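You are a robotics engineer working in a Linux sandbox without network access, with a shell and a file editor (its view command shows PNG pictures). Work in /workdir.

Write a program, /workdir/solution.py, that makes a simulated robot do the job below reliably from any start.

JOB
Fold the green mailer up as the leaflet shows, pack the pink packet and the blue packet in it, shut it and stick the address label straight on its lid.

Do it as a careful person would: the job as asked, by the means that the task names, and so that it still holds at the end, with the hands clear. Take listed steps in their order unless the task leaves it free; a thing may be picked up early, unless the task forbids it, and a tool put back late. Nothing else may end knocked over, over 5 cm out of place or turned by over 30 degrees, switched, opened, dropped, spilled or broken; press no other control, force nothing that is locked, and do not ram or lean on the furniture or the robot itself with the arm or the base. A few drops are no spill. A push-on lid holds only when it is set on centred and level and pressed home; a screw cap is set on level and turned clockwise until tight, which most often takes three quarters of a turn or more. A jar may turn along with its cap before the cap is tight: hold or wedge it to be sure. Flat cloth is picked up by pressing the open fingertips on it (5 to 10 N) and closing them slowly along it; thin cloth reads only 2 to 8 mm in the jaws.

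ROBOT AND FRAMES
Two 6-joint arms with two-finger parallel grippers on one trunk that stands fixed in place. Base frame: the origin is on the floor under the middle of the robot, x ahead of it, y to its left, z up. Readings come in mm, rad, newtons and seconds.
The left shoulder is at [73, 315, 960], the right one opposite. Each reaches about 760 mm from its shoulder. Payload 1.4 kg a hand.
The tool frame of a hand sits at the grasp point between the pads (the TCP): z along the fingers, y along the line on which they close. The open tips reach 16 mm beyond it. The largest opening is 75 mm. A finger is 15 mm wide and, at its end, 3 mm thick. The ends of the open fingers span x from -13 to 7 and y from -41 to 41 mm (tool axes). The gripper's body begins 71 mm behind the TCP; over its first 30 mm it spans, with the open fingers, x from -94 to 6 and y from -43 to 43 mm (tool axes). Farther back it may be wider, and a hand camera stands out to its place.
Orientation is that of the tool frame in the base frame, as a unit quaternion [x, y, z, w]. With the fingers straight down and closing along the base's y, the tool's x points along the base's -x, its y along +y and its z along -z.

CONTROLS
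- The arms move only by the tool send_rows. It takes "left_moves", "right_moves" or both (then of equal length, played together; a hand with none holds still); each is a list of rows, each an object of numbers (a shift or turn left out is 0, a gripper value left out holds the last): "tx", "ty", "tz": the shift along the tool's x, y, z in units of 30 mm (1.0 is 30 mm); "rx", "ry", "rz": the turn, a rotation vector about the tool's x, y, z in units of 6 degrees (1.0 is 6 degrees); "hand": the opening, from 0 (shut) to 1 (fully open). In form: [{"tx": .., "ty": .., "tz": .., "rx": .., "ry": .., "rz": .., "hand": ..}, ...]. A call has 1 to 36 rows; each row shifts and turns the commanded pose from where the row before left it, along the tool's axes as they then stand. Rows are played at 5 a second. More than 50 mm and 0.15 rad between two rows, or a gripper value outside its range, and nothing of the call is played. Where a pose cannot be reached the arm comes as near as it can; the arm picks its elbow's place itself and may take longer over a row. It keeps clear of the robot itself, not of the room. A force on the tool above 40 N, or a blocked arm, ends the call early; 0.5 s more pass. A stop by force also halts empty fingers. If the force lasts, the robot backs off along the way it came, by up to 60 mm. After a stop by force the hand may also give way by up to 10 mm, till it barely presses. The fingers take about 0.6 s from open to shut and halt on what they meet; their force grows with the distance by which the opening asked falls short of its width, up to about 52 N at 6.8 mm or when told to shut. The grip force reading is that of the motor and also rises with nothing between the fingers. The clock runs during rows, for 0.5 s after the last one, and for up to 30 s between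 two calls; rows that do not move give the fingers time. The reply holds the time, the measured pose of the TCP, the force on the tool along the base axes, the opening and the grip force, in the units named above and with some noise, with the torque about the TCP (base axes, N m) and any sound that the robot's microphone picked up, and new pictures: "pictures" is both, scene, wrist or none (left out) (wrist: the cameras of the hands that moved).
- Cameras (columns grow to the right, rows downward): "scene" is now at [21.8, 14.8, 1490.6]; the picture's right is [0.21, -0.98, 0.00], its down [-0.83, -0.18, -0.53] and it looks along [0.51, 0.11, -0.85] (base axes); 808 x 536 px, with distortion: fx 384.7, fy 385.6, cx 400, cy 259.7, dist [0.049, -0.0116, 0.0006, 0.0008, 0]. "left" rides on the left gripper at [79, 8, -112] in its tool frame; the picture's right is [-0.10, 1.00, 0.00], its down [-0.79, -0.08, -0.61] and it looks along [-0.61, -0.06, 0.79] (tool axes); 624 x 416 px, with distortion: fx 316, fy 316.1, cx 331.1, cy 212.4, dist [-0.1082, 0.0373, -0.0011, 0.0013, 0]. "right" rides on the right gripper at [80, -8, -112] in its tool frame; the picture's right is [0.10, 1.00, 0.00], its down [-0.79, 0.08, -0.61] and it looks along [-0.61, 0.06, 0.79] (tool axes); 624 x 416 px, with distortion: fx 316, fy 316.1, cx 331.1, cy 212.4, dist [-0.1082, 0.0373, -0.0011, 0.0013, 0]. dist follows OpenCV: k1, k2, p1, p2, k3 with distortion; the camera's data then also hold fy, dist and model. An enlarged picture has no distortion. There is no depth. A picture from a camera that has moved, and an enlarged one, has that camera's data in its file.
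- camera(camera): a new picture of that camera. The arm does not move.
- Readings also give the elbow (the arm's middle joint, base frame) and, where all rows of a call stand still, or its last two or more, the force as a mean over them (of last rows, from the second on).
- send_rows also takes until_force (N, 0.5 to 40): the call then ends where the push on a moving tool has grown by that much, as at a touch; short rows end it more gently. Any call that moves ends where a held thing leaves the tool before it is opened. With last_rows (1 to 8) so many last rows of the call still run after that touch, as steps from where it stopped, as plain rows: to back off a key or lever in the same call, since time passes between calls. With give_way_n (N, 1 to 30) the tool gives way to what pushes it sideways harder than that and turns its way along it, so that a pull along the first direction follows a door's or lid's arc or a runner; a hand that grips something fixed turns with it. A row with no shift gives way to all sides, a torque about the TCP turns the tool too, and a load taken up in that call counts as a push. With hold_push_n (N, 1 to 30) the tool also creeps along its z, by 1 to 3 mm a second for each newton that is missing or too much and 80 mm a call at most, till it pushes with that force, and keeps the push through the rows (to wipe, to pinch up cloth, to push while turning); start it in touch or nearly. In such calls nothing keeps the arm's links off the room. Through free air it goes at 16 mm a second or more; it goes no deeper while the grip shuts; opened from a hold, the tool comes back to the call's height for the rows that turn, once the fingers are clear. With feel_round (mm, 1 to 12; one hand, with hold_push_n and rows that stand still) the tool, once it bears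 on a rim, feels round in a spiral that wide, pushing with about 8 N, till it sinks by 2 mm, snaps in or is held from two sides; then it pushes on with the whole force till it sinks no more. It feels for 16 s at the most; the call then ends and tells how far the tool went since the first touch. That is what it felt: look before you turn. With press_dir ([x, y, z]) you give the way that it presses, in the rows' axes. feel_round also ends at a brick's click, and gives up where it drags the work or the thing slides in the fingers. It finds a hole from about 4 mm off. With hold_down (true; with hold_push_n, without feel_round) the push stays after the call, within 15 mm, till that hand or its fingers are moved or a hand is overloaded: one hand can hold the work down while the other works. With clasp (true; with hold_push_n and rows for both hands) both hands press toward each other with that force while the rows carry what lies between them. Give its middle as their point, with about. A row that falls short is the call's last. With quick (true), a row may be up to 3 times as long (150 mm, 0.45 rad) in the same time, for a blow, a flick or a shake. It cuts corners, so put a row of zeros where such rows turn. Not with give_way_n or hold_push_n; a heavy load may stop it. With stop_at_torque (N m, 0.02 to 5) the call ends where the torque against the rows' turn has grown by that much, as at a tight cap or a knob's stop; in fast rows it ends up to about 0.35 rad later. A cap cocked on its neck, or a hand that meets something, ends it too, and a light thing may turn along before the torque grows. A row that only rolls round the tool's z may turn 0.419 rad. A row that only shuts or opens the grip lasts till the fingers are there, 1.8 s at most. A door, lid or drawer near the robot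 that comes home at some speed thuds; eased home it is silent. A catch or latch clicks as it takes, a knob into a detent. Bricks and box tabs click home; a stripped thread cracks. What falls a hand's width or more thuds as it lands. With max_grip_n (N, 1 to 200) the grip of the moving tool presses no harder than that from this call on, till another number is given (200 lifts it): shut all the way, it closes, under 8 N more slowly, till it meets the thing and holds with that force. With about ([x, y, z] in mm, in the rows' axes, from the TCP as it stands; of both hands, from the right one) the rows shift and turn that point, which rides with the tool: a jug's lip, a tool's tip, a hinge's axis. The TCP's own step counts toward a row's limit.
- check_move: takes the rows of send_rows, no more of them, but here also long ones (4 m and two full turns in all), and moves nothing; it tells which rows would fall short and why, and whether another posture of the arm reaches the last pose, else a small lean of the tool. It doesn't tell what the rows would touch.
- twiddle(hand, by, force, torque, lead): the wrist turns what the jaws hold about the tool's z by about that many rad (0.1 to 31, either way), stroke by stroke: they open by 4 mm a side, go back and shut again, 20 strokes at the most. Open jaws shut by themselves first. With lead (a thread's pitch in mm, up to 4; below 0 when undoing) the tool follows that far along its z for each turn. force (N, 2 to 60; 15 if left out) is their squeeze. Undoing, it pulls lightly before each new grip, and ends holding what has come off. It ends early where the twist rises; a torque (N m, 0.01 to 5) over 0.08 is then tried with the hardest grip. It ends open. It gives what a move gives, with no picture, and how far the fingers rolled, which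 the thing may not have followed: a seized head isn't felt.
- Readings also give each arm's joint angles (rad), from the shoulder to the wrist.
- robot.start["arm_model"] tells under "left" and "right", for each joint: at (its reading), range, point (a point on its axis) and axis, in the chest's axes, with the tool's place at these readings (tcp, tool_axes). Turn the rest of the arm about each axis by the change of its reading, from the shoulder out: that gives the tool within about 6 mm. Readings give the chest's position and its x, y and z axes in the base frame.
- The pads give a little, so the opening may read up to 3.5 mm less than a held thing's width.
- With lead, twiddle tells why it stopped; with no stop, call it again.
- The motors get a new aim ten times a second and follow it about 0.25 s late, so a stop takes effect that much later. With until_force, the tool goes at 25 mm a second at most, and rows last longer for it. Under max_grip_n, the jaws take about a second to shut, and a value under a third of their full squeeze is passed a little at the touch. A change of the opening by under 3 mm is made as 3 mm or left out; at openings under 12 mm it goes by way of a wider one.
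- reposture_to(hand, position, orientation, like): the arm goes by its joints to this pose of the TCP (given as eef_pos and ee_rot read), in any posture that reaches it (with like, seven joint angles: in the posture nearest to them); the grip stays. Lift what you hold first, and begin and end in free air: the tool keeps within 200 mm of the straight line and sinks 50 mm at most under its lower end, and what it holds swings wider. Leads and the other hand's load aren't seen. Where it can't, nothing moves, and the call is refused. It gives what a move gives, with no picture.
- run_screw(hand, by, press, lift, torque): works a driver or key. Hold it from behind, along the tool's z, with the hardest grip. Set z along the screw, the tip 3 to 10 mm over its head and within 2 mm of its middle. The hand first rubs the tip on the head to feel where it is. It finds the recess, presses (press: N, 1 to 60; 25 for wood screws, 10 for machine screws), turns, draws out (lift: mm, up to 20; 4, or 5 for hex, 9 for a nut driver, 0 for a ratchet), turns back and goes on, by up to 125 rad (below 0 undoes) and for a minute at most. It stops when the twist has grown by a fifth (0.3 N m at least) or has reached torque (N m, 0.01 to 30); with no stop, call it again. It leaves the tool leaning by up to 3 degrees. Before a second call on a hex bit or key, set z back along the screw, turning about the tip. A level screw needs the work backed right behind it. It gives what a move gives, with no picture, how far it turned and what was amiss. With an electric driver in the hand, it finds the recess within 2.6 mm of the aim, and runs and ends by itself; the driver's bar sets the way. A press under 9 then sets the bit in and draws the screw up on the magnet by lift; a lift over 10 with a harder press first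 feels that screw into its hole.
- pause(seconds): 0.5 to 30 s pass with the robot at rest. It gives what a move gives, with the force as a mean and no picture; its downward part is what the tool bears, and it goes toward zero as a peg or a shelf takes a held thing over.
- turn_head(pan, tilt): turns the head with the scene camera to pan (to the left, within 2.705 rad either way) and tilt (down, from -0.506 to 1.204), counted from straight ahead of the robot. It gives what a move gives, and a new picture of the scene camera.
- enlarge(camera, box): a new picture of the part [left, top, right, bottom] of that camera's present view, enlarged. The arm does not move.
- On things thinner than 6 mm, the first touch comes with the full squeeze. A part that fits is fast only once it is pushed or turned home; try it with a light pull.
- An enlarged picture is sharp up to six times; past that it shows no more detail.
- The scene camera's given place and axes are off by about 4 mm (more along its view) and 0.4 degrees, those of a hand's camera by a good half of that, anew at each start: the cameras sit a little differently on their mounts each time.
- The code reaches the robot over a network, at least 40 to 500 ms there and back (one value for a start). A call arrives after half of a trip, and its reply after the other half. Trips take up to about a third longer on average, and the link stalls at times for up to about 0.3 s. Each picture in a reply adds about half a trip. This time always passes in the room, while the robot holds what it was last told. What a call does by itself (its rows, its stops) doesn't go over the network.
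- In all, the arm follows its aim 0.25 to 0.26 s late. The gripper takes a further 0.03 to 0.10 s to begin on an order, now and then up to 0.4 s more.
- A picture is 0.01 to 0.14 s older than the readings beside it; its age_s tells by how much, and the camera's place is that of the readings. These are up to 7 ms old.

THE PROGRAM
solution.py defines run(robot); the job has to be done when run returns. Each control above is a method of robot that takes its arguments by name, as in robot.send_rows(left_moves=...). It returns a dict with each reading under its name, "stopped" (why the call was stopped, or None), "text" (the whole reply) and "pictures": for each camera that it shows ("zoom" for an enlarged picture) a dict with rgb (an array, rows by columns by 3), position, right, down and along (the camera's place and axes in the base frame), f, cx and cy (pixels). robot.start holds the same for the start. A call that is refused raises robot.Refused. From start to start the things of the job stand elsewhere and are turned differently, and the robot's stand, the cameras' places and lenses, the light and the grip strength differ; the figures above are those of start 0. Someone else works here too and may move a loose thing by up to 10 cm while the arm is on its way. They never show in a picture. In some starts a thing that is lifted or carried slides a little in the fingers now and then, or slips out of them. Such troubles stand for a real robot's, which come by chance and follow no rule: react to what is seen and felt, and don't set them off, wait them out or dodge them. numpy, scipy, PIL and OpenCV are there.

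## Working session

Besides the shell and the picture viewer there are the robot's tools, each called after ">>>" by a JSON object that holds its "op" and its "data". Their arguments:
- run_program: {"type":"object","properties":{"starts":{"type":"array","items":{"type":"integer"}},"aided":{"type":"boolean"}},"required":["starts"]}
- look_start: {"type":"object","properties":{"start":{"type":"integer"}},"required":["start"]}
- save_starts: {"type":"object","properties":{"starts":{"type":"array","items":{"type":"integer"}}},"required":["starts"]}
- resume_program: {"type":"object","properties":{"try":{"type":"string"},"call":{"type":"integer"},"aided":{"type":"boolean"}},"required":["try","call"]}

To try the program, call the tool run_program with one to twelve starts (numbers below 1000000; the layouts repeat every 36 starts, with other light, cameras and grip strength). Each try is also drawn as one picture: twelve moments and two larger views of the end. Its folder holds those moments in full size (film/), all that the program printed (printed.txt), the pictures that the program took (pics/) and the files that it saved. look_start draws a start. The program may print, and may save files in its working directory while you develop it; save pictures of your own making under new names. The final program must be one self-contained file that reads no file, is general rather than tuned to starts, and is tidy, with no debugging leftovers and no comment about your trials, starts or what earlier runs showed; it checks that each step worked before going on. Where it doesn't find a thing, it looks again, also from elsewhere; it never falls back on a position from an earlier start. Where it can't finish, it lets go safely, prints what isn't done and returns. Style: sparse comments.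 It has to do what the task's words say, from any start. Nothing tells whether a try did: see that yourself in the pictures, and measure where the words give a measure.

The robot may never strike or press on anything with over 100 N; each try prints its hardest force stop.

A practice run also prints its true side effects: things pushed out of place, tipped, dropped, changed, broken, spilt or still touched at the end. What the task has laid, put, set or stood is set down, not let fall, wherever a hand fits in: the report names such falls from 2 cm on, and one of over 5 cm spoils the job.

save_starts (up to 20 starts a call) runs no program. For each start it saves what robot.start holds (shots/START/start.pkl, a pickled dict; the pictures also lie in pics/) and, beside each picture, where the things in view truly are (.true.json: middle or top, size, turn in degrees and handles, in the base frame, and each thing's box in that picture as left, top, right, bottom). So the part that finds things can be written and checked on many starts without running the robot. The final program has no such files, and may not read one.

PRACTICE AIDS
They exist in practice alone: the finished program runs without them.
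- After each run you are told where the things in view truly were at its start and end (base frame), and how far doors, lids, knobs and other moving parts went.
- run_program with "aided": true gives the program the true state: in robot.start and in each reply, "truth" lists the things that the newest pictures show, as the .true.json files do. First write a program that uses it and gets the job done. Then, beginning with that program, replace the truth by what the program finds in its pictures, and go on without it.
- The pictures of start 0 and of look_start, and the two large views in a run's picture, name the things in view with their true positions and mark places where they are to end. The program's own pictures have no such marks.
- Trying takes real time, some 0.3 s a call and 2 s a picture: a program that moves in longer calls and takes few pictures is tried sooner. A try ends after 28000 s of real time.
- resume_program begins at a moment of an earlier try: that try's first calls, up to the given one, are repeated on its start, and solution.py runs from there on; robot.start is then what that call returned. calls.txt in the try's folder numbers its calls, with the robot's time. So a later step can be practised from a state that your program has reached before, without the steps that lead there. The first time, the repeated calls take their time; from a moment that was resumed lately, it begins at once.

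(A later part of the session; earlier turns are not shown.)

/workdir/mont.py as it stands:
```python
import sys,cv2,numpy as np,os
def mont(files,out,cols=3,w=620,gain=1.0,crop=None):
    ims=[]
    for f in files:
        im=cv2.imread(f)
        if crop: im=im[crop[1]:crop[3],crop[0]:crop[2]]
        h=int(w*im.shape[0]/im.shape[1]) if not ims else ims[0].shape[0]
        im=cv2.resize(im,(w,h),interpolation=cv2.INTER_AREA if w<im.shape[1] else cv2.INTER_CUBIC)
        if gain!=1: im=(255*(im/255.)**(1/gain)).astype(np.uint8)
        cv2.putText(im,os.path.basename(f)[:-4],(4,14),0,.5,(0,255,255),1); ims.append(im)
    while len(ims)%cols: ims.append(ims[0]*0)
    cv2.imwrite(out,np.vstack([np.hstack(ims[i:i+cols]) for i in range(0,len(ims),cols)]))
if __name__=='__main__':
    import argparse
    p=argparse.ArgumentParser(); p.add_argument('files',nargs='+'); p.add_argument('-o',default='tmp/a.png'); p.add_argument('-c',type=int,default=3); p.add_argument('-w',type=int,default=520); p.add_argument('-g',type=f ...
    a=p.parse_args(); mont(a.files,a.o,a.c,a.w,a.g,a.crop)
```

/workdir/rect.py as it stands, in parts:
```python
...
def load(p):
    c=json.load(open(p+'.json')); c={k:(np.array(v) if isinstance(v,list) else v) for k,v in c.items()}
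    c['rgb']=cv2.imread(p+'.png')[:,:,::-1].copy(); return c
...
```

```bash
cd /workdir && cat src/lid.py src/label.py
```

```text
class Closer(Folder):
    def crease(self, flap, side, holder):
        """Take a flap of the lid by its faces and twist it about its crease."""
        arm = self.hand(side)

        def twisted(share, u, v, slant, ahead):
            angles = {**self.angles, flap: 102 * share}
            pose = panel_pose(flap, angles) @ gripping(side * u, v, 90 + side * (90 + slant), -side)
            pose = tipped(pose[:3, 3], crease_line(flap, angles)[1], max(0, ahead - 102 * share)) @ pose
            return self.stage({arm: Touch(self.place @ pose, on=(flap,)), **holder}, angles)

        def clear(stage, opening):
            touch = stage.hands[arm]
            return [stage._replace(hands={arm: backed(touch, -k * touch.pose[:3, 2], opening=opening), **holder}) for k in (0, 45)]

        def stages(*settings):
            return clear(twisted(0, *settings), 60) + clear(twisted(0.55, *settings), 24) + [twisted(1, *settings)]

        spot = [(30, 0, 48), (268, 260, 276), (60, 5, 90)] if flap == "tuck" else [(103, 97, 108), (190, 170, 200), (30, -10, 70)]
        settings = self.present("crease a flap of the lid", stages, spot + [(0, 0, 35)], holder)
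        flat = twisted(0, *settings).hands[arm]
        self.grasp(arm, flat, -45 * flat.pose[:3, 2], 60)
        self.glide(*[{arm: twisted(share, *settings).hands[arm]} for share in np.linspace(0.1, 1, 10)])
        self.snap("twisted")
        self.robot.pause(seconds=3)
        self.glide(*[{arm: twisted(share, *settings).hands[arm]} for share in (0.85, 0.7, 0.55)])
        self.angles[flap] = 55
        self.leave(arm, -45 * arm.goal[:3, 2], 24)

    def hold_front(self, side):
        arm = self.hand(side)
        self.travel(self.hand(-side), self.resting(self.hand(-side)))
        self.look()
        settings = self.plan("hold the box", lambda *s: [self.stage({arm: self.front_grip(self.place, {}, *s, side)})], [(10, -20, 40), (30, 0, 45)])
        grip = self.front_grip(self.place, {}, *settings, side)._replace(force=-6 * UP)
        self.grasp(arm, grip, 60 * UP, 30)
        self.glide({arm: grip}, rows=3)
        return {arm: grip}

    def near_home(self, x, y, yaw):
        return frame(turn(UP, yaw) @ self.home[:3, :3], self.home[:3, 3] + [x, y, 0])

    def present(self, what, make, ranges, holder):
        """Plan a step along with the place of the box, and bring the box there with the hand that holds it."""
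        (arm, grip), = holder.items()

        def slid(x, y, yaw):
            return self.near_home(x, y, yaw) @ inverse(self.place)

        def stages(*settings):
            move = slid(*settings[-3:])
            return [Stage({a: carried(t, move) for a, t in s.hands.items()}, move @ s.place, s.angles) for s in make(*settings[:-3])]

        *settings, x, y, yaw = self.plan(what, stages, ranges + [(0, -10, 40), (0, -60, 60), (-15 * arm.side, -45, 45)])
        goal = carried(grip, slid(x, y, yaw))
        self.travel(self.hand(arm.side), self.resting(self.hand(arm.side)))
        self.glide({arm: backed(grip, NONE)}, {arm: backed(goal, NONE)})
        self.settle(arm)
        holder[arm], self.place = goal, slid(x, y, yaw) @ self.place
        self.glide(holder, rows=3)
        self.look()
        return settings

    def let_go(self, arm):
        self.leave(arm, 65 * UP, 24)

    def clamping(self, side, lid, u, v, slant, opening=0.0, place=None):
        """The hand on the lid and a wing that is folded onto it, one finger lying against the lid."""
        angles, place = {**self.angles, "lid": lid, ("wing", side): 172}, self.place if place is None else place
        grip = shifted(gripping(side * u, v, 90 + side * (90 + slant), -side), max(2, opening / 2 - 4) * UP)
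        return self.stage({self.hand(side): Touch(place @ panel_pose("lid", angles) @ grip, opening, on=("lid", ("wing", side)))}, angles, place)

    def unclamping(self, side, lid, grip, place=None):
        stage = self.clamping(side, lid, *grip, 60, place)
        return [stage._replace(hands={arm: backed(t, k * side * stage.place[:3, 0]) for arm, t in stage.hands.items()}) for k in (0, 55)]

    def flatten_wing(self, side, holder, swung):
        """Fold a creased wing right onto the lid, so that it will stay past the square."""
        arm, lid = self.hand(side), self.angles["lid"]

        def pushing(away, force, *grip):
            stage = self.clamping(side, lid, *grip)
            outward = side * self.place[:3, 0]
            return stage._replace(hands={arm: backed(stage.hands[arm], away * outward, opening=64, force=-force * outward), **holder})

        grip = self.present("flatten a wing", lambda *s: [pushing(68, 0, *s), pushing(0, 0, *s), self.clamping(side, swung, *s)],
                            [(44, 38, 48), (190, 176, 200), (0, -30, 30)], holder)
        steps = [{arm: pushing(*state, *grip).hands[arm]} for state in ((68, 0), (54, 0), (27, 3.5), (0, 2.5))]
        self.travel(arm, steps[0][arm])
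        self.glide(*steps[1:], step=7)
        self.snap("pushed")
        self.hold(arm, 1, 0)
        self.glide(self.clamping(side, lid, *grip).hands, rows=2)
        if not 4 < arm.opening < 12:
            raise Failed("a wing did not fold")
        self.angles["wing", side] = 100
        return grip

    def fold_right_wing(self):
        holder = self.hold_front(-1)
        if self.angles["wing", 1] < 40:
            self.crease(("wing", 1), 1, holder)
        lid = self.angles["lid"]
        grip = self.flatten_wing(1, holder, lid)
        self.glide(*[stage.hands for stage in self.unclamping(1, lid, grip)], rows=6)
        self.let_go(self.left)

    def swing_lid(self):
        left, right = self.arms
        holder = self.hold_front(1)
        for flap in ("tuck", ("wing", -1)):
            if self.angles[flap] < 40:
                self.crease(flap, -1, holder)
        lid = self.angles["lid"]
        grip = self.flatten_wing(-1, holder, 45)
        self.let_go(right)
        self.travel(right, self.resting(right))
        self.glide(*[{left: self.clamping(-1, angle, *grip).hands[left]._replace(force=-2.5 * UP)} for angle in np.linspace(lid, 45, 12)])
        self.snap("swung")
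        self.robot.pause(seconds=4)
        shift = self.plan("set the box down", lambda *s: self.unclamping(-1, 16, grip, self.near_home(*s)), [(0, -10, 40), (0, -60, 60), (28, 15, 45)])
        self.glide(*[self.clamping(-1, angle, *grip).hands for angle in (36, 26, 16)])
        self.place, self.angles["lid"] = self.near_home(*shift), 16
        self.glide(self.clamping(-1, 16, *grip).hands, *[stage.hands for stage in self.unclamping(-1, 16, grip)], rows=8)

    def shut_lid(self):
        """With the left hand as a stop behind the box, one right finger bends the tuck in and the other lowers the lid."""
        left, right = self.arms
        lid, rest, behind = self.angles["lid"], self.angles["tuck"], self.place[:3, 1]

        def tucking(angle, tuck, depth, closing, u, lean, back, *stop):
            angles, R = {"lid": angle, "tuck": tuck}, turn([-1, 0, 0], back) @ leaning(lean, 0, 90)
            lower = self.nudging(angles, "tuck", u, depth, R, 0, 1)
            upper = self.nudging(angles, "lid", u, 28, R, 0, -1, moments={"lid": closing})
            span = (lower.pose[:3, 3] - upper.pose[:3, 3]) @ upper.axes[0] / max(0.1, lower.pose[:3, 1] @ upper.axes[0])
            touch = self.nudging(angles, "tuck", u, depth, R, min(span + 8 * (not closing), 72), 1, 2)
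            touch = touch._replace(force=touch.force + upper.force, on=("lid", "tuck"))
            held = self.nudging(angles, "back", u, 20, leaning(*stop, -1))
            return self.stage({right: touch, left: held._replace(force=-max(0, touch.force @ behind - 0.5) * behind)}, angles)

        def shutting(angle, push, u, lean, back, *stop):
            angles = {"lid": angle, "tuck": np.interp(angle, [67, 90], [103, 90])}
            touch = self.nudging(angles, "lid", u, 26, turn([-1, 0, 0], back) @ leaning(lean, 0, 90), 56, -1, 2)
            return self.stage({right: touch._replace(force=-push * UP)}, angles)

        def stages(*settings):
            first, *later = (tucking(*course[i], *settings) for i in (0, 4, 8, -1))
            return [first._replace(hands={arm: backed(t, away[arm]) for arm, t in first.hands.items()}), *later, shutting(90, 12, *settings)]

        away = {left: 15 * behind + 15 * UP, right: 30 * UP}
        course = [(*state, 11, 0) for state in [*np.linspace((lid, rest), (40, rest + 14), 4), (43, 82), (45, 91), (46, 100)]]
        course += [(48, 108, 16, 0), (53, 111, 20, 150), (58, 111, 23, 250), (63, 111, 25, 280), (68, 109, 26, 300)]
        settings = self.plan("shut the lid", stages, [(18, 14, 30), (20, 0, 45), (-26, -40, -15), (55, 20, 75), (25, 0, 50), (80, -90, 130)])
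        steps = [tucking(*state, *settings).hands for state in course]
        self.approach(left, backed(steps[0][left], NONE), away[left])
        self.approach(right, backed(steps[0][right], 8 * UP), away[right])
        self.guide([{right: hands[right]} for hands in steps[:3]], limit=3)
        for part in (steps[3:5], steps[5:7], steps[7:9], steps[9:10], steps[10:11], steps[11:]):
            self.guide(part, limit=4)
            self.snap("tuck", "right")
        self.glide({left: backed(steps[-1][left], 3 * behind), **shutting(68, 2, *settings).hands}, rows=4)
        self.snap("free", "right")
        self.guide([shutting(angle, 4, *settings).hands for angle in (74, 80, 85, 89)], limit=6)
        self.snap("down", "right")
        self.glide(shutting(90, 14, *settings).hands, rows=4)
        self.snap("pressed", "right")
        self.robot.pause(seconds=10)
        self.angles.update({"lid": 90, "tuck": 90})
        self.leave(right, 70 * UP)
        self.leave(left, away[left])
LABEL = np.array([100.0, 92.0])
LABEL_SPOT = np.array([18.0, 1.5, 64.0])


def label_grip(label, dip, slant, camera, droop=0.0, shift=0.0):
    """Fingers on the label's near corner, bending it up by `dip`; the rest of it slopes by `droop`."""
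    near = tipped([0, 46, 0], [-1, 0, 0], droop) @ tipped([0, -15, 0], [-1, 0, 0], dip - droop)
    return Touch(label @ near @ shifted(gripping(-camera * (33 + shift), -32, 90 + slant, camera), -CARD / 2 * UP))


class Labeller(Closer):
    def plan_label(self, label, place):
        left, right = self.arms
        spot = place @ frame(None, LABEL_SPOT)

        def stages(camera, slant, take, lay, *pin):
            taken = label_grip(label, take, -camera * slant, camera)
            laid = label_grip(spot, lay, -camera * slant, camera, self.droop(lay))._replace(on=("lid", "tuck", "front"))
            held = {left: self.rubbing(-1, 0, 5, *pin, place)}
            return [self.stage({right: backed(taken, d, opening=18 + take)}, place=place) for d in (NONE, -25 * label[:3, 1], 60 * UP)] + [
                self.stage({right: backed(laid, d, opening=12), **held}, place=place) for d in (NONE, -35 * place[:3, 1])] + [
                self.stage({right: backed(laid, 60 * UP)}, place=place)]

        return self.plan("stick the label on", stages, [(30, -30, 55), (8, 6, 50), (10, 8, 50)] + PIN[1:], ways=[(-1,), (1,)])

    def droop(self, dip):
        return max(0.0, (23 - dip) / 2.2)

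    def rubbing(self, side, u, v, right, back, spin, place=None):
        place = self.place if place is None else place
        return Touch(place @ posed(leaning(right, back, spin, side), LABEL_SPOT + [u, v, 2]), force=-7 * UP, near=25)

    def stick_label(self):
        left, right = self.arms
        label = self.label
        camera, slant, take, lay, *pin = self.plan_label(label, self.place)
        grip = partial(label_grip, slant=-camera * slant, camera=camera)
        self.travel(left, self.resting(left))
        self.approach(right, backed(grip(label, take), 4 * UP, opening=22 + take), -25 * label[:3, 1])
        self.hold(right, 1, 0, max_grip_n=200)
        self.snap("pinched", "right")
        self.glide({right: grip(shifted(label, 24 * UP), take)}, rows=5)
        self.snap("peeled", "right")
        if right.miss()[2] > 7:
            raise Failed("the label does not come off the feeder")
        self.glide({right: grip(shifted(label, 70 * UP), take, droop=take)})
        self.snap("lifted", "right")
        spot = self.place @ frame(None, LABEL_SPOT)
        self.travel(right, grip(shifted(spot, 70 * UP), lay, droop=lay))
        self.press({left: self.rubbing(-1, -75, 5, *pin)})
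        self.glide({right: grip(shifted(spot, 25 * UP), lay, droop=lay)})
        self.settle(right)
        self.snap("over")
        self.glide(*[{right: grip(spot, lay, droop=droop)} for droop in np.linspace(lay, lay / 2, 4)], step=3)
        self.snap("half")
        self.glide(*[{right: grip(spot, lay, droop=droop)} for droop in np.linspace(lay / 2, 1, 4)], step=3)
        self.settle(right)
        self.snap("laid")
        self.leave(left, 15 * UP)
        self.press({left: self.rubbing(-1, 0, 5, *pin)})
        self.snap("held")
        self.leave(right, -35 * self.place[:3, 1] + 15 * UP, 12)
        self.snap("free")
        self.travel(right, self.resting(right))
        self.leave(left, 12 * UP)
        for u, v in ((0, 31), (33, 31), (33, 0), (33, -31), (0, -31), (-33, -31), (-33, 0), (-33, 31)):
            dab = self.rubbing(-1, u, v, *pin)
            self.glide(*[{left: t} for t in (backed(dab, 10 * UP), backed(dab, NONE), dab, dab, backed(dab, NONE), backed(dab, 10 * UP))], rows=2)
        self.travel(left, self.resting(left))
        self.snap("done")
```

```bash
cd /workdir && cat src/dev2.py src/cal25.py src/g1.py src/g2.py src/g3.py build.py dry.py scan.py rep.sh; cat src/ex.py
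```

```text
import os, pickle, base64, sys, io, zlib, time
np.set_printoptions(precision=1, suppress=True, linewidth=170)
LOG=None; DRY=False; T0=time.time(); NSNAP=[0]
def log(*a):
    global LOG
    LOG = LOG or open('log.txt', 'w'); print(*a, file=LOG, flush=True)
WATCH=['green mailer']; QUIET=False
NAMES={'front wall':'front','back wall':'back','lid':'lid','tuck flap':'tuck'}
for _w,_s in(('right',1),('left',-1)):
    for _a,_b in(('front ear',)*2,('back ear',)*2,('lid wing','wing'),('outer wall','outer'),('wall top','top'),('inner wall','inner')): NAMES[f'{_w} {_a}']=(_b,_s)
def short(k): return k if isinstance(k,str) else 'LR'[k[1]>0]+''.join(w[0] for w in k[0].split())
def true_angles(r): return {NAMES[t['name'][13:]]:t['now'] for t in r.get('truth',[]) if 'now' in t and t['name'][13:] in NAMES}
def told(r):
    o=[f"{t['name'][:5]} {[round(c) for c in t['centre']]} {t['yaw']:.0f} tilt {t.get('tilt')}"+(f" z {t['foot_top_z']}" if t['name'][0]!='g' else '') for t in r.get('truth',[]) if t['name'] in WATCH]
    return ' '.join(o+['%s=%.0f'%(short(k),v) for k,v in sorted(true_angles(r).items(),key=lambda kv:short(kv[0])) if abs(v)>1.5 and not(QUIET and abs(v-90)<4)])
def snap(b,tag,cam='scene'):
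    if cam=='scene':
        c=b.cam; p=apply(b.place,[0,20,50])-c['position']; x,y=[c[k]+c['f']*(p@c[d])/(p@c['along']) for k,d in(('cx','right'),('cy','down'))]
        r=b.robot.enlarge(camera=cam,box=[int(x-150),int(y-110),int(x+150),int(y+90)]); cam='zoom'
    else: r=b.robot.camera(camera=cam)
    cv2.imwrite(f's{NSNAP[0]:03d}_{tag}.png',r['pictures'][cam]['rgb'][:,:,::-1]); NSNAP[0]+=1
    log('*',tag,'t',b.reply.get('t'),told(r),'open',[a.opening for a in b.arms]); return r
def true_look(b):
    r=snap(b,'look')
    for t in r['truth']:
        if t['name']=='green mailer': b.place=frame(rot_z(math.radians(t['yaw'])),[*t['centre'][:2],740])
    b.angles.update(true_angles(r))
def trace(b,arm,t,miss,extra): log('   ',arm.name[0],'miss',miss,'F',t.axes@t.force,'extra',extra[:t.free],'read',-t.axes@arm.force)
def worst(make,settings,room):
    w={}
    for i,st in enumerate(make(*settings)):
        for k,v in margins(st,room).items():
            if v<float(os.environ.get("SHOW",12)) and v<w.get(k,(99,))[0]: w[k]=(round(v),i)
    return w
def planned(b,what,make,s):
    w=worst(make,s,b.room); log('plan',what,np.array(s),w); b.drawn(what,make(*s))
    for a in b.arms:
        m,i=w.get(a.name+' joints',(9,0))
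        if m<3: log('   joints',a.name,np.round(a.solve(make(*s)[i].hands[a].pose),2).tolist())
Mover.snap=snap; Mover.trace=trace; Mover.planned=planned; Mover.drawn=lambda *a:None
if not hasattr(Folder,'look'): Mover.look=true_look
_take=Body.take
def take(self,reply):
    odd=[l for l in reply['text'].split('\n') if not l.startswith(('t:','left_','right_','chest','head pan','taken')) and not('joints allow' in l and '[0.0, 0.0]' not in l and '[0.0, -0.0]' not in l) and 'times;' not in l]
    if odd: log('!!',reply.get('t'),' | '.join(odd)[:300])
    return _take(self,reply)
Body.take=take
class Counted:
    def __init__(self,robot,n=0): self._r,self._n=robot,n; self.start,self.Refused=robot.start,robot.Refused
    def __getattr__(self,name):
        f=getattr(self._r,name)
        def call(**k):
            self._n+=1; return f(**k)
        return call
class _P(pickle.Pickler):
    def persistent_id(self,o):
        if isinstance(o,Counted): return 'robot'
        if isinstance(o,type) and globals().get(o.__name__) is o and o.__module__==Body.__module__: return o.__name__
def checkpoint(b,name):
    f=io.BytesIO(); keep=b.reply; b.reply={k:v for k,v in keep.items() if k!='pictures'}; _P(f).dump(b); b.reply=keep
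    pickle.dump((b.robot._n,zlib.compress(f.getvalue())),open(f'ck_{name}.pkl','wb')); log('== ck',name,'call',b.robot._n,'t',b.reply.get('t'),'real %.0f'%(time.time()-T0))
def restore(robot):
    n,blob=pickle.loads(base64.b64decode(RESUME[1])); robot=Counted(robot,n)
    class U(pickle.Unpickler):
        def persistent_load(self,k): return robot if k=='robot' else globals()[k]
    return U(io.BytesIO(zlib.decompress(blob))).load()
def staged(robot,make,stages,fix=lambda b:None):
    names=list(stages)
    if RESUME: b=restore(robot); i=names.index(RESUME[2] or RESUME[0])
    else: b=make(Counted(robot)); i=0
    fix(b)
    for k,n in enumerate(names[i:]):
        if k: checkpoint(b,n)
        if n==UNTIL: return
        try: stages[n](b)
        except Failed as e:
            if DRY: raise
            log('FAILED',e); b.snap('failed'); break
    checkpoint(b,'end')
CAL={'left': [-0.0030519117538515255, 0.014566806192380774, -0.014395081122608953, -0.022264363153214076, -0.02933013940898483, -0.04249159485486987, -9.096757509497378, 2.0735108330327656, -1.7815188397179256, 0.0002206331142043561, -0.02010833000585454, 0.0030519217756951535, 0.2843578676149401, 0.4639066899944779, -3.305407114654704, 0.0010975998970572402, -0.0018436439030415663, -0.00014001750438530589], 'right': [0.006648172660228581, 0.009301360592267363, 0.006024101854230538, 0.06667583466278017, 0.03619329803889994, 0.059854713366353694, 15.35101330516578, -2.5566063359937505, -4.1487242719653, -0.0004237798329101193, -0.023703883759124956, 0.006648072223902304, 0.7186472847456206, -0.18232342214369843, -2.5764494758312604, -0.0019208113423070914, -0.0060560884004466475, 0.00044552063915297624]}
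def preset(b):
    for a in b.arms:
        p=np.array(CAL[a.name]); a.offset=p[:6]; a.base=nudge(p[6:12],a.shoulder); a.mount=nudge(p[12:18],[79,0,-112])
CAM25={'position': [22.4, -3.2, 1489.7], 'right': [-0.0467, -0.9989, 0.0], 'down': [-0.8555, 0.04, -0.5163], 'along': [0.5158, -0.0241, -0.8564], 'f': 373.3, 'cx': 400.0, 'cy': 259.7}
def fix(b):
    b.__class__=Closer
    b.home=frame(rot_z(math.radians(-90)),[380,0,740])
    if hasattr(b,'things'): return
    b.place=b.B; b.angles={**dict.fromkeys(PANELS,0.),'front':82}
    box=lambda x,y,yaw,a,c,h:apply(frame(rot_z(math.radians(yaw)),[x,y,740]),block((-a/2,a/2),(-c/2,c/2),(0,h)))
    b.things={'pink':box(367,291,-114,82,50,18),'blue':box(596,221,99,82,50,18),'feeder':box(570,-359,-86,120,150,75),'leaflet':np.array([[x+d*100,y,740+d*300] for x in(725,800) for y in(60,560) for d in(0,1)],float)}
    b.furnish(); b.cam={k:np.array(v) for k,v in CAM25.items()}
STAGES={'front':lambda b:(b.leave(b.left,10*UP),b.look(),b.raise_front()),
'back':lambda b:(b.travel(b.left,b.resting(b.left)),b.look(),b.raise_back(frame(rot_z(math.radians(-85)),[375,0,740])),b.look()),
'earsL':lambda b:b.fold_ears(-1),
'earsR':lambda b:b.fold_ears(1),
'rockR':lambda b:(b.look(),b.rock(1)),
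'sideR':lambda b:b.roll_side(1),
'rockL':lambda b:(b.look(),b.rock(-1)),
'sideL':lambda b:(b.roll_side(-1),b.look()),
'wings':lambda b:b.fold_right_wing(),
'swing':lambda b:b.swing_lid(),
'tuck':lambda b:(b.look(),b.shut_lid()),
'shut':lambda b:(b.look(),b.robot.pause(seconds=10),b.look())}
def run(robot): staged(robot,None,STAGES,fix)
WATCH.append('address label'); QUIET=True
def peel(b):
    b.__class__=Labeller
    b.label=P=frame(turn(UP,-86),[543,-362,815]); b.things['feeder']=apply(P,block((-60,60),(-15,96),(-75,0))); b.furnish()
    b.look(); p=Labeller.plan_label; Labeller.plan_label=lambda *a:[45 if i==2 else x for i,x in enumerate(p(*a))]; b.stick_label()
STAGES={'label':peel}
V=int(os.environ.get('V') or int(os.getcwd().split('start')[1])//36)
def make(robot):
    b=Closer(robot); preset(b); b.B=frame(turn(UP,-90),[390,-9,740]); del b.things; return b
def peel(b):
    L,R=b.arms
    box=lambda x,y,yaw,a,c,h:apply(frame(rot_z(math.radians(yaw)),[x,y,740]),block((-a/2,a/2),(-c/2,c/2),(0,h)))
    b.things['feeder']=box(580,-359,-86,120,118,75); b.furnish(); b.angles['front']=0
    b.label=P=frame(turn(UP,-86),[543,-362,815-1.5])
    t=b.held=Touch(shifted(P,1*UP)@tipped([0,-15.3,1.5],[-1,0,0],8)@gripping([40,22,0][V],-33,90+30,-1))
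    b.travel(L,b.resting(L))
    b.travel(R,backed(t,-22*P[:3,1],opening=16))
    b.travel(L,Touch(watcher(L,[523,-74,902],[540,-360,800],[1,0,0]),72))
    b.glide({R:backed(t,NONE,opening=16)}); b.settle(R); lab(b,'in','left')
def peel2(b):
    L,R=b.arms; t=b.held; P=b.label; out=-P[:3,1]
    b.glide({R:backed(t,2*UP)},rows=2); lab(b,'shut','left')
    for k in (10,20,40,60,90): b.glide({R:backed(t,k*UP)},rows=3); lab(b,'up%d'%k,'left')
    lab(b,'up','right'); lab(b,'up','scene')
STAGES={'peel':peel,'peel2':peel2}
def run(robot): staged(robot,make,STAGES,fix)
"""build.py part... [@RUN:checkpoint[:stage]] [-until]"""
import sys,glob,base64,pickle
parts=[a for a in sys.argv[1:] if a[0] not in '@-']; res=[a for a in sys.argv[1:] if a[0]=='@']; until=[a[1:] for a in sys.argv[1:] if a[0]=='-']
s='\n\n'.join(open(f'src/{n}.py').read() for n in parts)
if 'dev' in parts or 'dev2' in parts:
    r=None
    if res:
        run,ck,*st=res[0][1:].split(':'); run,_,start=run.partition('.'); d=glob.glob(f'runs/{int(run):03d}_start{start or "*"}')[0]; raw=open(f'{d}/ck_{ck}.pkl','rb').read()
        r=(ck,base64.b64encode(raw).decode(),st[0] if st else None); print('resume',d,'call',pickle.loads(raw)[0])
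    s+=f'\nRESUME={r!r}\nUNTIL={until[0] if until else None!r}\n'
open('solution.py','w').write(s)
"""dry.py [words]: runs solution.py on a kinematic stand-in; prints plans and tight spots; draws the planned stages whose title has one of the words."""
import sys,pickle,numpy as np,cv2,os
from scipy.spatial import ConvexHull
G={'__name__':'sol'}; exec(compile(open('/workdir/solution.py').read(),'/workdir/solution.py','exec'),G); globals().update({k:v for k,v in G.items() if k!='__name__'})
SHOTS=[]
def draw(b,st,tag):
    polys=[]
    for n,T in folded(st.angles).items():
        o=np.array(PANELS[n][3],float); polys.append((apply(st.place@T,np.c_[o,np.full(len(o),1.5)]),(70,170,70)))
    sol=[(apply(t.pose,V),(200,140,90) if a.side>0 else (90,140,220)) for a,t in st.hands.items() for V in hand_shape(t.opening).solids]+[(V,(170,170,170)) for k,V in b.things.items() if k!='leaflet']
    for V,col in sol:
        h=ConvexHull(V)
        for s,e in zip(h.simplices,h.equations): polys.append((V[s],tuple(float(c*(.65+.35*e[:3]@[-.4,.3,.85])) for c in col)))
    ims=[]; u=unit(st.place[:3,0]*[1,1,0]); v=np.cross(UP,u)
    for right,up in((u,v),(u,UP),(v,UP)):
        near=np.cross(right,up); im=np.full((250,310,3),245,np.uint8); c=st.place[:3,3]+30*v+[0,0,110]
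        for V,col in sorted(polys,key=lambda p:(p[0]@near).mean()):
            p=np.c_[155+(V-c)@right*.6,150-(V-c)@up*.6].round().astype(np.int32); cv2.fillPoly(im,[p],col)
            if len(V)>3: cv2.polylines(im,[p],True,(0,70,0),1)
        ims.append(im)
    cv2.putText(ims[0],tag,(4,16),0,.5,(0,0,0)); SHOTS.append(np.vstack(ims))
def planned(b,what,stages):
    if any(w in what for w in sys.argv[1:]):
        for st in stages: draw(b,st,what)
ROWS=[0]
class Any(float):
    __lt__=__gt__=lambda a,b:True
def play(self,paths,grips=None,leads=None,**o):
    st=self.parted(paths,grips or{},leads or{}); n=len(next(iter(st.values()))); ROWS[0]+=n*.2+.8
    for a in paths:
        for r in self.rows(a,st[a]):
            d=30*np.linalg.norm([r['tx'],r['ty'],r['tz']]); t=np.radians(6)*np.linalg.norm([r['rx'],r['ry'],r['rz']])
            if d>49 or t>.147: print('ROW TOO LONG',d,t)
        a.q=a.aim+FLEX*a.lead/(1/STIFFNESS+FLEX); a.opening=Any()
    return True
class Fake:
    start=pickle.load(open('/workdir/shots/25/start.pkl','rb')); Refused=Exception
    def __getattr__(s,n): return lambda **k:s.start
Body.play=play; Body.settle=lambda *a,**k:None; Mover.drawn=planned
Mover.trace=Mover.look=lambda *a,**k:None; Mover.snap=lambda *a,**k:{"truth":[]}
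G['log']=print; G['checkpoint']=lambda b,n:print('==',n,'%.0f s'%ROWS[0]); G['DRY']=True
os.chdir('/workdir/tmp')
try: G['run'](Fake())
finally:
    if SHOTS: cv2.imwrite('/workdir/tmp/a.png',np.hstack(SHOTS[-5:]))
"""scan.py 'code using b' 'angles dict' [xs] [ys] [yaws]: least plan margin by box pose"""
import sys
code,ang=sys.argv[1:3]; xs,ys,yaws=[eval(a) for a in (sys.argv[3:]+['(340,380,420)','(-50,0,60)','(-120,-105,-90,-75,-60,-45)'][len(sys.argv)-3:])]; sys.argv=sys.argv[:1]
exec(open('/workdir/dry.py').read().split("try: G['run']")[0])
res=[]
def planned(b,what,make,s):
    w=worst(make,s,b.room); res.append(min([(v[0],k) for k,v in w.items()]+[(12,'')]))
Mover.planned=planned; Mover.travel=lambda b,a,t:b.play({a:[a.solve(t.pose)]})
for x in xs:
  for y in ys:
    row=[]
    for yaw in yaws:
        b=restore(Fake()); fix(b); b.home=b.place=frame(rot_z(np.radians(yaw)),[x,y,740]); b.angles.update(eval(ang)); res.clear()
        try: eval(code); ok=' '
        except Failed as e: ok='!'
        m=min(res) if res else (0,'?'); row.append('%4d%s%-8s'%(m[0],ok,''.join(w[:n] for w,n in zip(m[1].split(),(1,6))) if ' ' in m[1] else m[1]))
    print(x,'%4d'%y,*row,flush=True)
# rep.sh [regex from which traces are shown] [first pic] [n pics]: log of the last run + montage
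d=$(sh last.sh); awk "/${1:-NEVER}/{f=1} f||!/^    /" $d/log.txt | cut -c1-170; python3 mont.py $(ls $d/s0*.png | tail -n +$((${2:-0}+1)) | head -${3:-12}) -c 4 -w 440
def make(robot):
    b=Body(robot); preset(b); b.angles={}; return b
def both(b,TL,TR,n): b.play({a:[a.solve(blend(a.goal,T,(i+1)/n)) for i in range(n)] for a,T in zip(b.arms,(TL,TR))})
def along(heading,pitch):
    """fingers' direction and camera side for a hand pitched toward heading (mailer frame, 0=+u)"""
    return [cos(heading)*sin(pitch),sin(heading)*sin(pitch),-cos(pitch)],[-cos(heading),-sin(heading),0]
def drag(b):
    L,R=b.arms
    HL=aimed([-70,30,3],[sin(35),0,-cos(35)],[0,-1,0]); HR=aimed([70,30,3],[-sin(35),0,-cos(35)],[0,-1,0])
    b.B=B=frame(rot_z(-math.pi/2),[390,-8.6,740])
    b.swing({L:L.solve(shifted(B@HL,[0,0,60])),R:R.solve(shifted(B@HR,[0,0,60]))},{L:0,R:0})
    both(b,shifted(B@HL,[0,0,-12]),shifted(B@HR,[0,0,-12]),8)
    B2=shifted(B,[50,0,0])
    both(b,shifted(B2@HL,[0,0,-12]),shifted(B2@HR,[0,0,-12]),8)
    both(b,shifted(B2@HL,[0,0,80]),shifted(B2@HR,[0,0,80]),8)
    b.B=shifted(B,[25,0,0]); b.B=true_blank(b)
def pin(b,a,H,force,grip=0):
    b.swing({a:a.solve(shifted(H,[0,0,45]))},{a:grip}); b.move(a,shifted(H,[0,0,4])); b.settle(a)
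    b.push(a,[H],[0,0,-force]); show(b,'pin',a)
def unpin(b,a,up=60):
    b.push(a,[],[0,0,0],rows=3); b.move(a,shifted(a.goal,[0,0,up]))
def watcher(b,a,eye,target,up=(0,0,1)):
    """put the hand camera at eye looking at target (mailer frame)"""
    C=np.array([79,8*a.side,-112.]); look=unit([-.61,-.06*a.side,.79]); down=unit([-.79,-.08*a.side,-.61]); down=unit(down-look*(down@look))
    d=unit(np.subtract(target,eye)); dn=-unit(np.array(up,float)-d*(d@up))
    Rm=np.column_stack([d,dn,np.cross(d,dn)])@np.column_stack([look,down,np.cross(look,down)]).T
    return b.B@frame(Rm,np.array(eye)-Rm@C)
def wrench(a):
    """force and torque exerted about the tip from joint trail"""
    tau=(a.joints_for(a.sent)-a.q-LAG*a.way)*STIFFNESS
    return tau
UP=np.array([0,0,1.])
def turn(axis,deg): return rot_exp(math.radians(deg)*unit(axis))
def edge_lift(b,a,crease,out,length,cam,pitch=0,top=32,H=24,N=14):
    B=b.B; out=np.array(out,float); crease=np.array(crease,float); axis=np.cross(out,UP)
    R0=aimed([0,0,0],-UP,cam)[:3,:3]@rot_y(-math.radians(pitch)); s=np.sign(R0[:,1]@out)
    o=min(72,length+10); x=1+min(4,pitch/4)
    IN=np.array([x,-s*(o/2+1),14.5]); OUT=np.array([x,s*o/2,14.5])
    def pose(t,p,at): Rm=turn(axis,t)@R0; return B@frame(Rm,p-Rm@at)
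    O=lambda d,w:pose(-6,crease+out*(length+d)+UP*w,OUT)
    E=lambda t,w=3:pose(t,crease+out*(length-4-o)+UP*w,IN)
    b.swing({a:a.solve(O(8,40))},{a:o/75}); b.move(a,O(8,5)); b.settle(a)
    b.move(a,O(7,1)); b.settle(a,tries=2); b.move(a,O(-3,1),step=2); b.settle(a,tries=2); show(b,'nudged',a)
    b.move(a,E(-2.5),turn=.02); b.push(a,[E(-2.5)],[0,0,-H],IN+[0,s*6,0]); show(b,'down',a)
    b.hold(a,3,0,max_grip_n=N); show(b,'shut',a)
    b.push(a,[E(t) for t in np.arange(1,top+.1,3)],[0,0,-H],IN); show(b,'up',a); snap(b,'up',a.name)
    b.hold(a,2,min(1,(o+4)/75)); b.push(a,[E(top-8,6)],[0,0,0],rows=3); b.play({a:[a.solve(E(10,45))]},{a:1},max_grip_n=200); snap(b,'free',a.name)
def place(b,x,y,yaw,pts=((-125,0),(125,0)),H=7):
    B=b.B; y0=math.atan2(B[1,0],B[0,0]); y1=math.radians(yaw)
    def at(s): return frame(rot_z(y0+s*wrap(y1-y0)),B[:3,3]+s*(np.array([x,y,740])-B[:3,3]))
    tip=lambda a,s,w=3:apply(at(s),[*pts[a.side<0],w])
    def Q(a,s,w): return a.solve(aimed(tip(a,s,w),[.25,-.25*a.side,-1],[-1,0,0]))
    def go(ss,ws,fs):
        P={a:[Q(a,s,w) for s,w in zip(ss,ws)] for a in b.arms}
        b.play(P,None,{a:[a.lean(q,f*(D[a]-UP*H)) for q,f in zip(P[a],fs)] for a in b.arms})
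    b.swing({a:Q(a,0,50) for a in b.arms},{a:0 for a in b.arms}); D={a:np.zeros(3) for a in b.arms}
    go([0]*5,[30,15,6,3,3],[0,0,0,.5,1])
    n=int(max(np.linalg.norm(tip(a,1)-tip(a,0)) for a in b.arms)/15)+1
    D={a:unit(tip(a,.1)-tip(a,0))*.5*H for a in b.arms}
    for s in list(np.arange(1,n+1)/n)+[1]*3:
        go([s,s],[3,3],[1,1])
        for a in b.arms:
            d=D[a]+.7*a.shortfall()*[1,1,0]; D[a]=d*min(1,1.2*H/np.linalg.norm(d))
    show(b,'dragged',*b.arms); go([1]*5,[3,3,20,45,70],[.5,0,0,0,0])
    b.B=at(1); b.B=true_blank(b)
def moment(k,a,rest=0): return k*max(0,min(a-rest,.44*a+5))
def arc(b,a,pose,angles,hinge,axis,torque,at=TIP,key=None,band=(-5,5),limit=5,tol=4):
    B=b.B; h=apply(B,hinge); ax=B[:3,:3]@unit(axis); slip=np.zeros(2); extra=0.
    def polar(p): d=p-h; r=d-ax*(d@ax); return np.linalg.norm(r),d@ax,unit(r)
    for i,t in enumerate(angles):
        T=pose(t); rho,along_,rad=polar(apply(T,at)); tang=np.cross(ax,rad); last=i==len(angles)-1
        for k in range(6 if last else 3):
            b.stride(a,shifted(T,rad*slip[0]+ax*slip[1]),(torque(t)/(rho+slip[0])+extra)*tang,at,1 if k else 2)
            r1,a1,rad1=polar(apply(a.pose,at)); lag=-rho*math.atan2(rad1@tang,rad1@rad)
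            if DRY: lag=0
            else: slip=np.clip([r1-rho,a1-along_],[band[0],-5],[band[1],5])
            extra=np.clip(extra+lag*(.8/(tang@a.give(at)@tang+1)+.04),-limit,limit)
            log('  arc%d'%t,'lag %.1f rho %.1f ax %.1f F %.1f extra %.1f'%(lag,r1,a1-along_,torque(t)/rho,extra))
            if lag<(1.5 if last else tol): break
        if key: b.angles[key]=t
        if DRY: show(b,'arc%d'%t,a)
        if lag>15: snap(b,'failed',a.name); raise Failed('arc')
```

```bash
cd /workdir && python3 - <<'E'
import json,glob
for f in glob.glob('shots/25/pics/*scene*.true.json'):
    d=json.load(open(f))
    L=d if isinstance(d,list) else d.get('things',d)
    for t in L:
        if 'mailer' not in t['name'] or t['name']=='green mailer': print(t)
E
for r in 068 069 070 071; do for d in runs/${r}_*; do echo "## $d"; grep -v '^    ' $d/log.txt | cut -c1-200 | head -24; done; done
```

```text
{'name': 'green mailer', 'centre': [390.0, -9.0, 742.0], 'size': [176.0, 118.0, 3.0], 'yaw': -90.0, 'tilt': 0, 'foot_top_z': [740.0, 743.0], 'box': [354, 268, 437, 320]}
{'name': 'pink packet', 'centre': [367.0, 291.0, 749.0], 'size': [82.0, 50.0, 18.0], 'yaw': -114.0, 'tilt': 0, 'foot_top_z': [740.0, 758.0], 'box': [231, 294, 279, 326]}
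{'name': 'blue packet', 'centre': [596.0, 221.0, 749.0], 'size': [82.0, 50.0, 18.0], 'yaw': 99.0, 'tilt': 0, 'foot_top_z': [740.0, 758.0], 'box': [304, 223, 312, 230]}
{'name': 'address label', 'centre': [543.0, -362.0, 815.0], 'size': [100.0, 92.0, 0.0], 'yaw': -86.0, 'tilt': 0, 'foot_top_z': [814.0, 816.0], 'box': [519, 195, 575, 230]}
## runs/068_start133
* in t 22.6 green [390, -9, 742] -90 tilt 0 open [72.0, 15.6]
== ck peel2 call 9 t 22.6 real 29
* shut t 24.6 green [390, -9, 742] -90 tilt 0 open [72.0, 0.2]
* jerk t 26.7 green [390, -9, 742] -90 tilt 0 open [72.0, 0.2]
== ck end call 13 t 26.7 real 37
## runs/068_start25
* in t 18.0 green [390, -9, 742] -90 tilt 0 open [72.0, 16.2]
== ck peel2 call 6 t 18.0 real 21
* up6 t 19.2 green [390, -9, 742] -90 tilt 0 open [72.0, 16.2]
* up10 t 20.5 green [390, -9, 742] -90 tilt 0 open [72.0, 16.2]
* up15 t 21.8 green [390, -9, 742] -90 tilt 0 open [72.0, 16.2]
* up22 t 23.0 green [390, -9, 742] -90 tilt 0 open [72.0, 16.2]
* up30 t 24.3 green [390, -9, 742] -90 tilt 0 open [72.0, 16.2]
* up45 t 25.5 green [390, -9, 742] -90 tilt 0 open [72.0, 16.2]
* up60 t 26.8 green [390, -9, 742] -90 tilt 0 open [72.0, 16.2]
== ck end call 20 t 26.8 real 41
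## runs/068_start61
* in t 21.6 green [390, -8, 742] -90 tilt 0 open [71.8, 16.3]
== ck peel2 call 9 t 21.6 real 29
* shut t 24.5 green [390, -8, 742] -90 tilt 0 open [71.8, 0.2]
* up t 26.3 green [390, -8, 742] -90 tilt 0 open [71.8, 0.4]
* dwell t 34.8 green [390, -8, 742] -90 tilt 0 open [71.8, 0.4]
* dwell t 43.4 green [390, -8, 742] -90 tilt 0 open [71.8, 0.4]
* dwell t 51.9 green [390, -8, 742] -90 tilt 0 open [71.8, 0.4]
== ck end call 19 t 51.9 real 105
## runs/068_start97
* in t 19.2 green [390, -9, 742] -90 tilt 0 open [72.0, 15.6]
== ck peel2 call 8 t 19.2 real 20
* shut t 20.3 green [390, -9, 742] -90 tilt 0 open [72.0, 0.0]
* up10 t 21.8 green [390, -9, 742] -90 tilt 0 open [72.0, 0.0]
* up20 t 23.1 green [390, -9, 742] -90 tilt 0 open [72.0, 0.0]
* up40 t 24.5 green [390, -9, 742] -90 tilt 0 open [72.0, 0.0]
* up60 t 25.8 green [390, -9, 742] -90 tilt 0 open [72.0, 0.0]
== ck end call 18 t 25.8 real 36
## runs/069_start25
* in t 17.6 green [390, -9, 742] -90 tilt 0 open [72.0, 16.2]
== ck peel2 call 6 t 17.6 real 15
* shut t 18.9 green [390, -9, 742] -90 tilt 0 open [72.0, 0.0]
* up10 t 20.3 green [390, -9, 742] -90 tilt 0 open [72.0, 0.0]
* up20 t 21.8 green [390, -9, 742] -90 tilt 0 open [72.0, 0.0]
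* up40 t 23.2 green [390, -9, 742] -90 tilt 0 open [72.0, 0.0]
* up60 t 24.7 green [390, -9, 742] -90 tilt 0 open [72.0, 0.0]
* up90 t 26.1 green [390, -9, 742] -90 tilt 0 open [72.0, 0.0]
* up t 26.1 green [390, -9, 742] -90 tilt 0 open [72.0, 0.0]
* up t 26.1 green [390, -9, 742] -90 tilt 0 open [72.0, 0.0]
== ck end call 20 t 26.1 real 35
## runs/069_start61
* in t 21.7 green [390, -8, 742] -90 tilt 0 open [71.8, 16.3]
== ck peel2 call 9 t 21.7 real 19
* shut t 23.4 green [390, -8, 742] -90 tilt 0 open [71.8, 0.2]
* up10 t 25.4 green [390, -8, 742] -90 tilt 0 open [71.8, 0.2]
* up20 t 27.3 green [390, -8, 742] -90 tilt 0 open [71.8, 0.2]
* up40 t 29.2 green [390, -8, 742] -90 tilt 0 open [71.8, 0.2]
* up60 t 31.1 green [390, -8, 742] -90 tilt 0 open [71.8, 0.2]
* up90 t 33.1 green [390, -8, 742] -90 tilt 0 open [71.8, 0.2]
* up t 33.1 green [390, -8, 742] -90 tilt 0 open [71.8, 0.2]
* up t 33.1 green [390, -8, 742] -90 tilt 0 open [71.8, 0.2]
== ck end call 23 t 33.1 real 42
## runs/070_start25
* look t 843.7 green [384, 23, 741] -68 tilt 0 addre [543, -362, 815] -86 tilt 0 z [814.0, 816.0] Lw=103 open [0.0, 56.0]
plan stick the label on [-1.   4.9 18.1 36.1 36.7  9.5 70.1] {}
* pinched t 870.5 green [384, 23, 741] -68 tilt 0 addre [543, -362, 820] -86 tilt 0 z [814.0, 826.0] Lw=103 open [0.0, 0.3]
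* peeled t 872.0 green [384, 23, 741] -68 tilt 0 addre [542, -362, 820] -86 tilt 0 z [814.0, 827.0] Lw=103 open [0.0, 0.3]
* lifted t 873.8 green [384, 23, 741] -68 tilt 0 addre [522, -361, 829] -88 tilt 4 z [818.0, 840.0] Lw=103 open [0.0, 0.3]
* over t 882.3 green [384, 23, 741] -68 tilt 0 addre [415, -8, 856] -100 tilt 42 z [811.0, 900.0] Lw=103 open [0.0, 0.3]
* half t 885.8 green [384, 23, 741] -68 tilt 0 addre [408, -13, 835] -100 tilt 38 z [803.0, 867.0] Lw=103 open [0.0, 0.3]
* laid t 888.6 green [386, 25, 741] -68 tilt 0 addre [409, -12, 830] -101 tilt 35 z [804.0, 855.0] Lw=103 open [0.0, 0.3]
* held t 896.2 green [386, 25, 741] -68 tilt 0 addre [409, -12, 828] -101 tilt 34 z [803.0, 854.0] Lw=103 open [0.0, 0.3]
* free t 898.3 green [386, 25, 741] -68 tilt 0 addre [415, -14, 810] -92 tilt 11 z [802.0, 818.0] Lw=103 open [0.0, 12.3]
* done t 934.5 green [388, 20, 741] -68 tilt 0 addre [417, -20, 809] -91 tilt 8 z [803.0, 814.0] Lw=103 open [0.0, 0.0]
== ck end call 557 t 934.5 real 148
## runs/071_start25
* look t 843.7 green [384, 23, 741] -68 tilt 0 addre [543, -362, 815] -86 tilt 0 z [814.0, 816.0] Lw=103 open [0.0, 56.0]
plan stick the label on [-1.   6.1 16.7 39.  35.5  1.8 77.6] {}
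* pinched t 870.3 green [384, 23, 741] -68 tilt 0 addre [543, -362, 826] -86 tilt 0 z [814.0, 838.0] Lw=103 open [0.0, 0.0]
* peeled t 872.1 green [384, 23, 741] -68 tilt 0 addre [543, -362, 827] -86 tilt 0 z [814.0, 839.0] Lw=103 open [0.0, 0.0]
FAILED the label does not come off the feeder
* failed t 872.1 green [384, 23, 741] -68 tilt 0 addre [543, -362, 827] -86 tilt 0 z [814.0, 839.0] Lw=103 open [0.0, 0.0]
== ck end call 526 t 872.1 real 28
```

```bash
cd /workdir && ls runs/069_start25 runs/069_start61 runs/068_start97 | head -60; cat runs/069_start25/printed.txt | head -20; python3 mont.py $(ls runs/069_start25/s0*.png | head -4) $(ls runs/069_start61/s0*.png | head -4) $(ls runs/068_start61/s0*.png | head -4) -c 4 -w 440
```

```text
runs/068_start97:
calls.txt
ck_end.pkl
ck_peel2.pkl
film
film.png
log.txt
pics
printed.txt
s000_in.png
s001_shut.png
s002_up10.png
s003_up20.png
s004_up40.png
s005_up60.png
solution.py

runs/069_start25:
calls.txt
ck_end.pkl
ck_peel2.pkl
film
film.png
log.txt
pics
printed.txt
s000_in.png
s001_shut.png
s002_up10.png
s003_up20.png
s004_up40.png
s005_up60.png
s006_up90.png
s007_up.png
s008_up.png
solution.py

runs/069_start61:
calls.txt
ck_end.pkl
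ck_peel2.pkl
film
film.png
log.txt
pics
printed.txt
s000_in.png
s001_shut.png
s002_up10.png
s003_up20.png
s004_up40.png
s005_up60.png
s006_up90.png
s007_up.png
s008_up.png
solution.py
```

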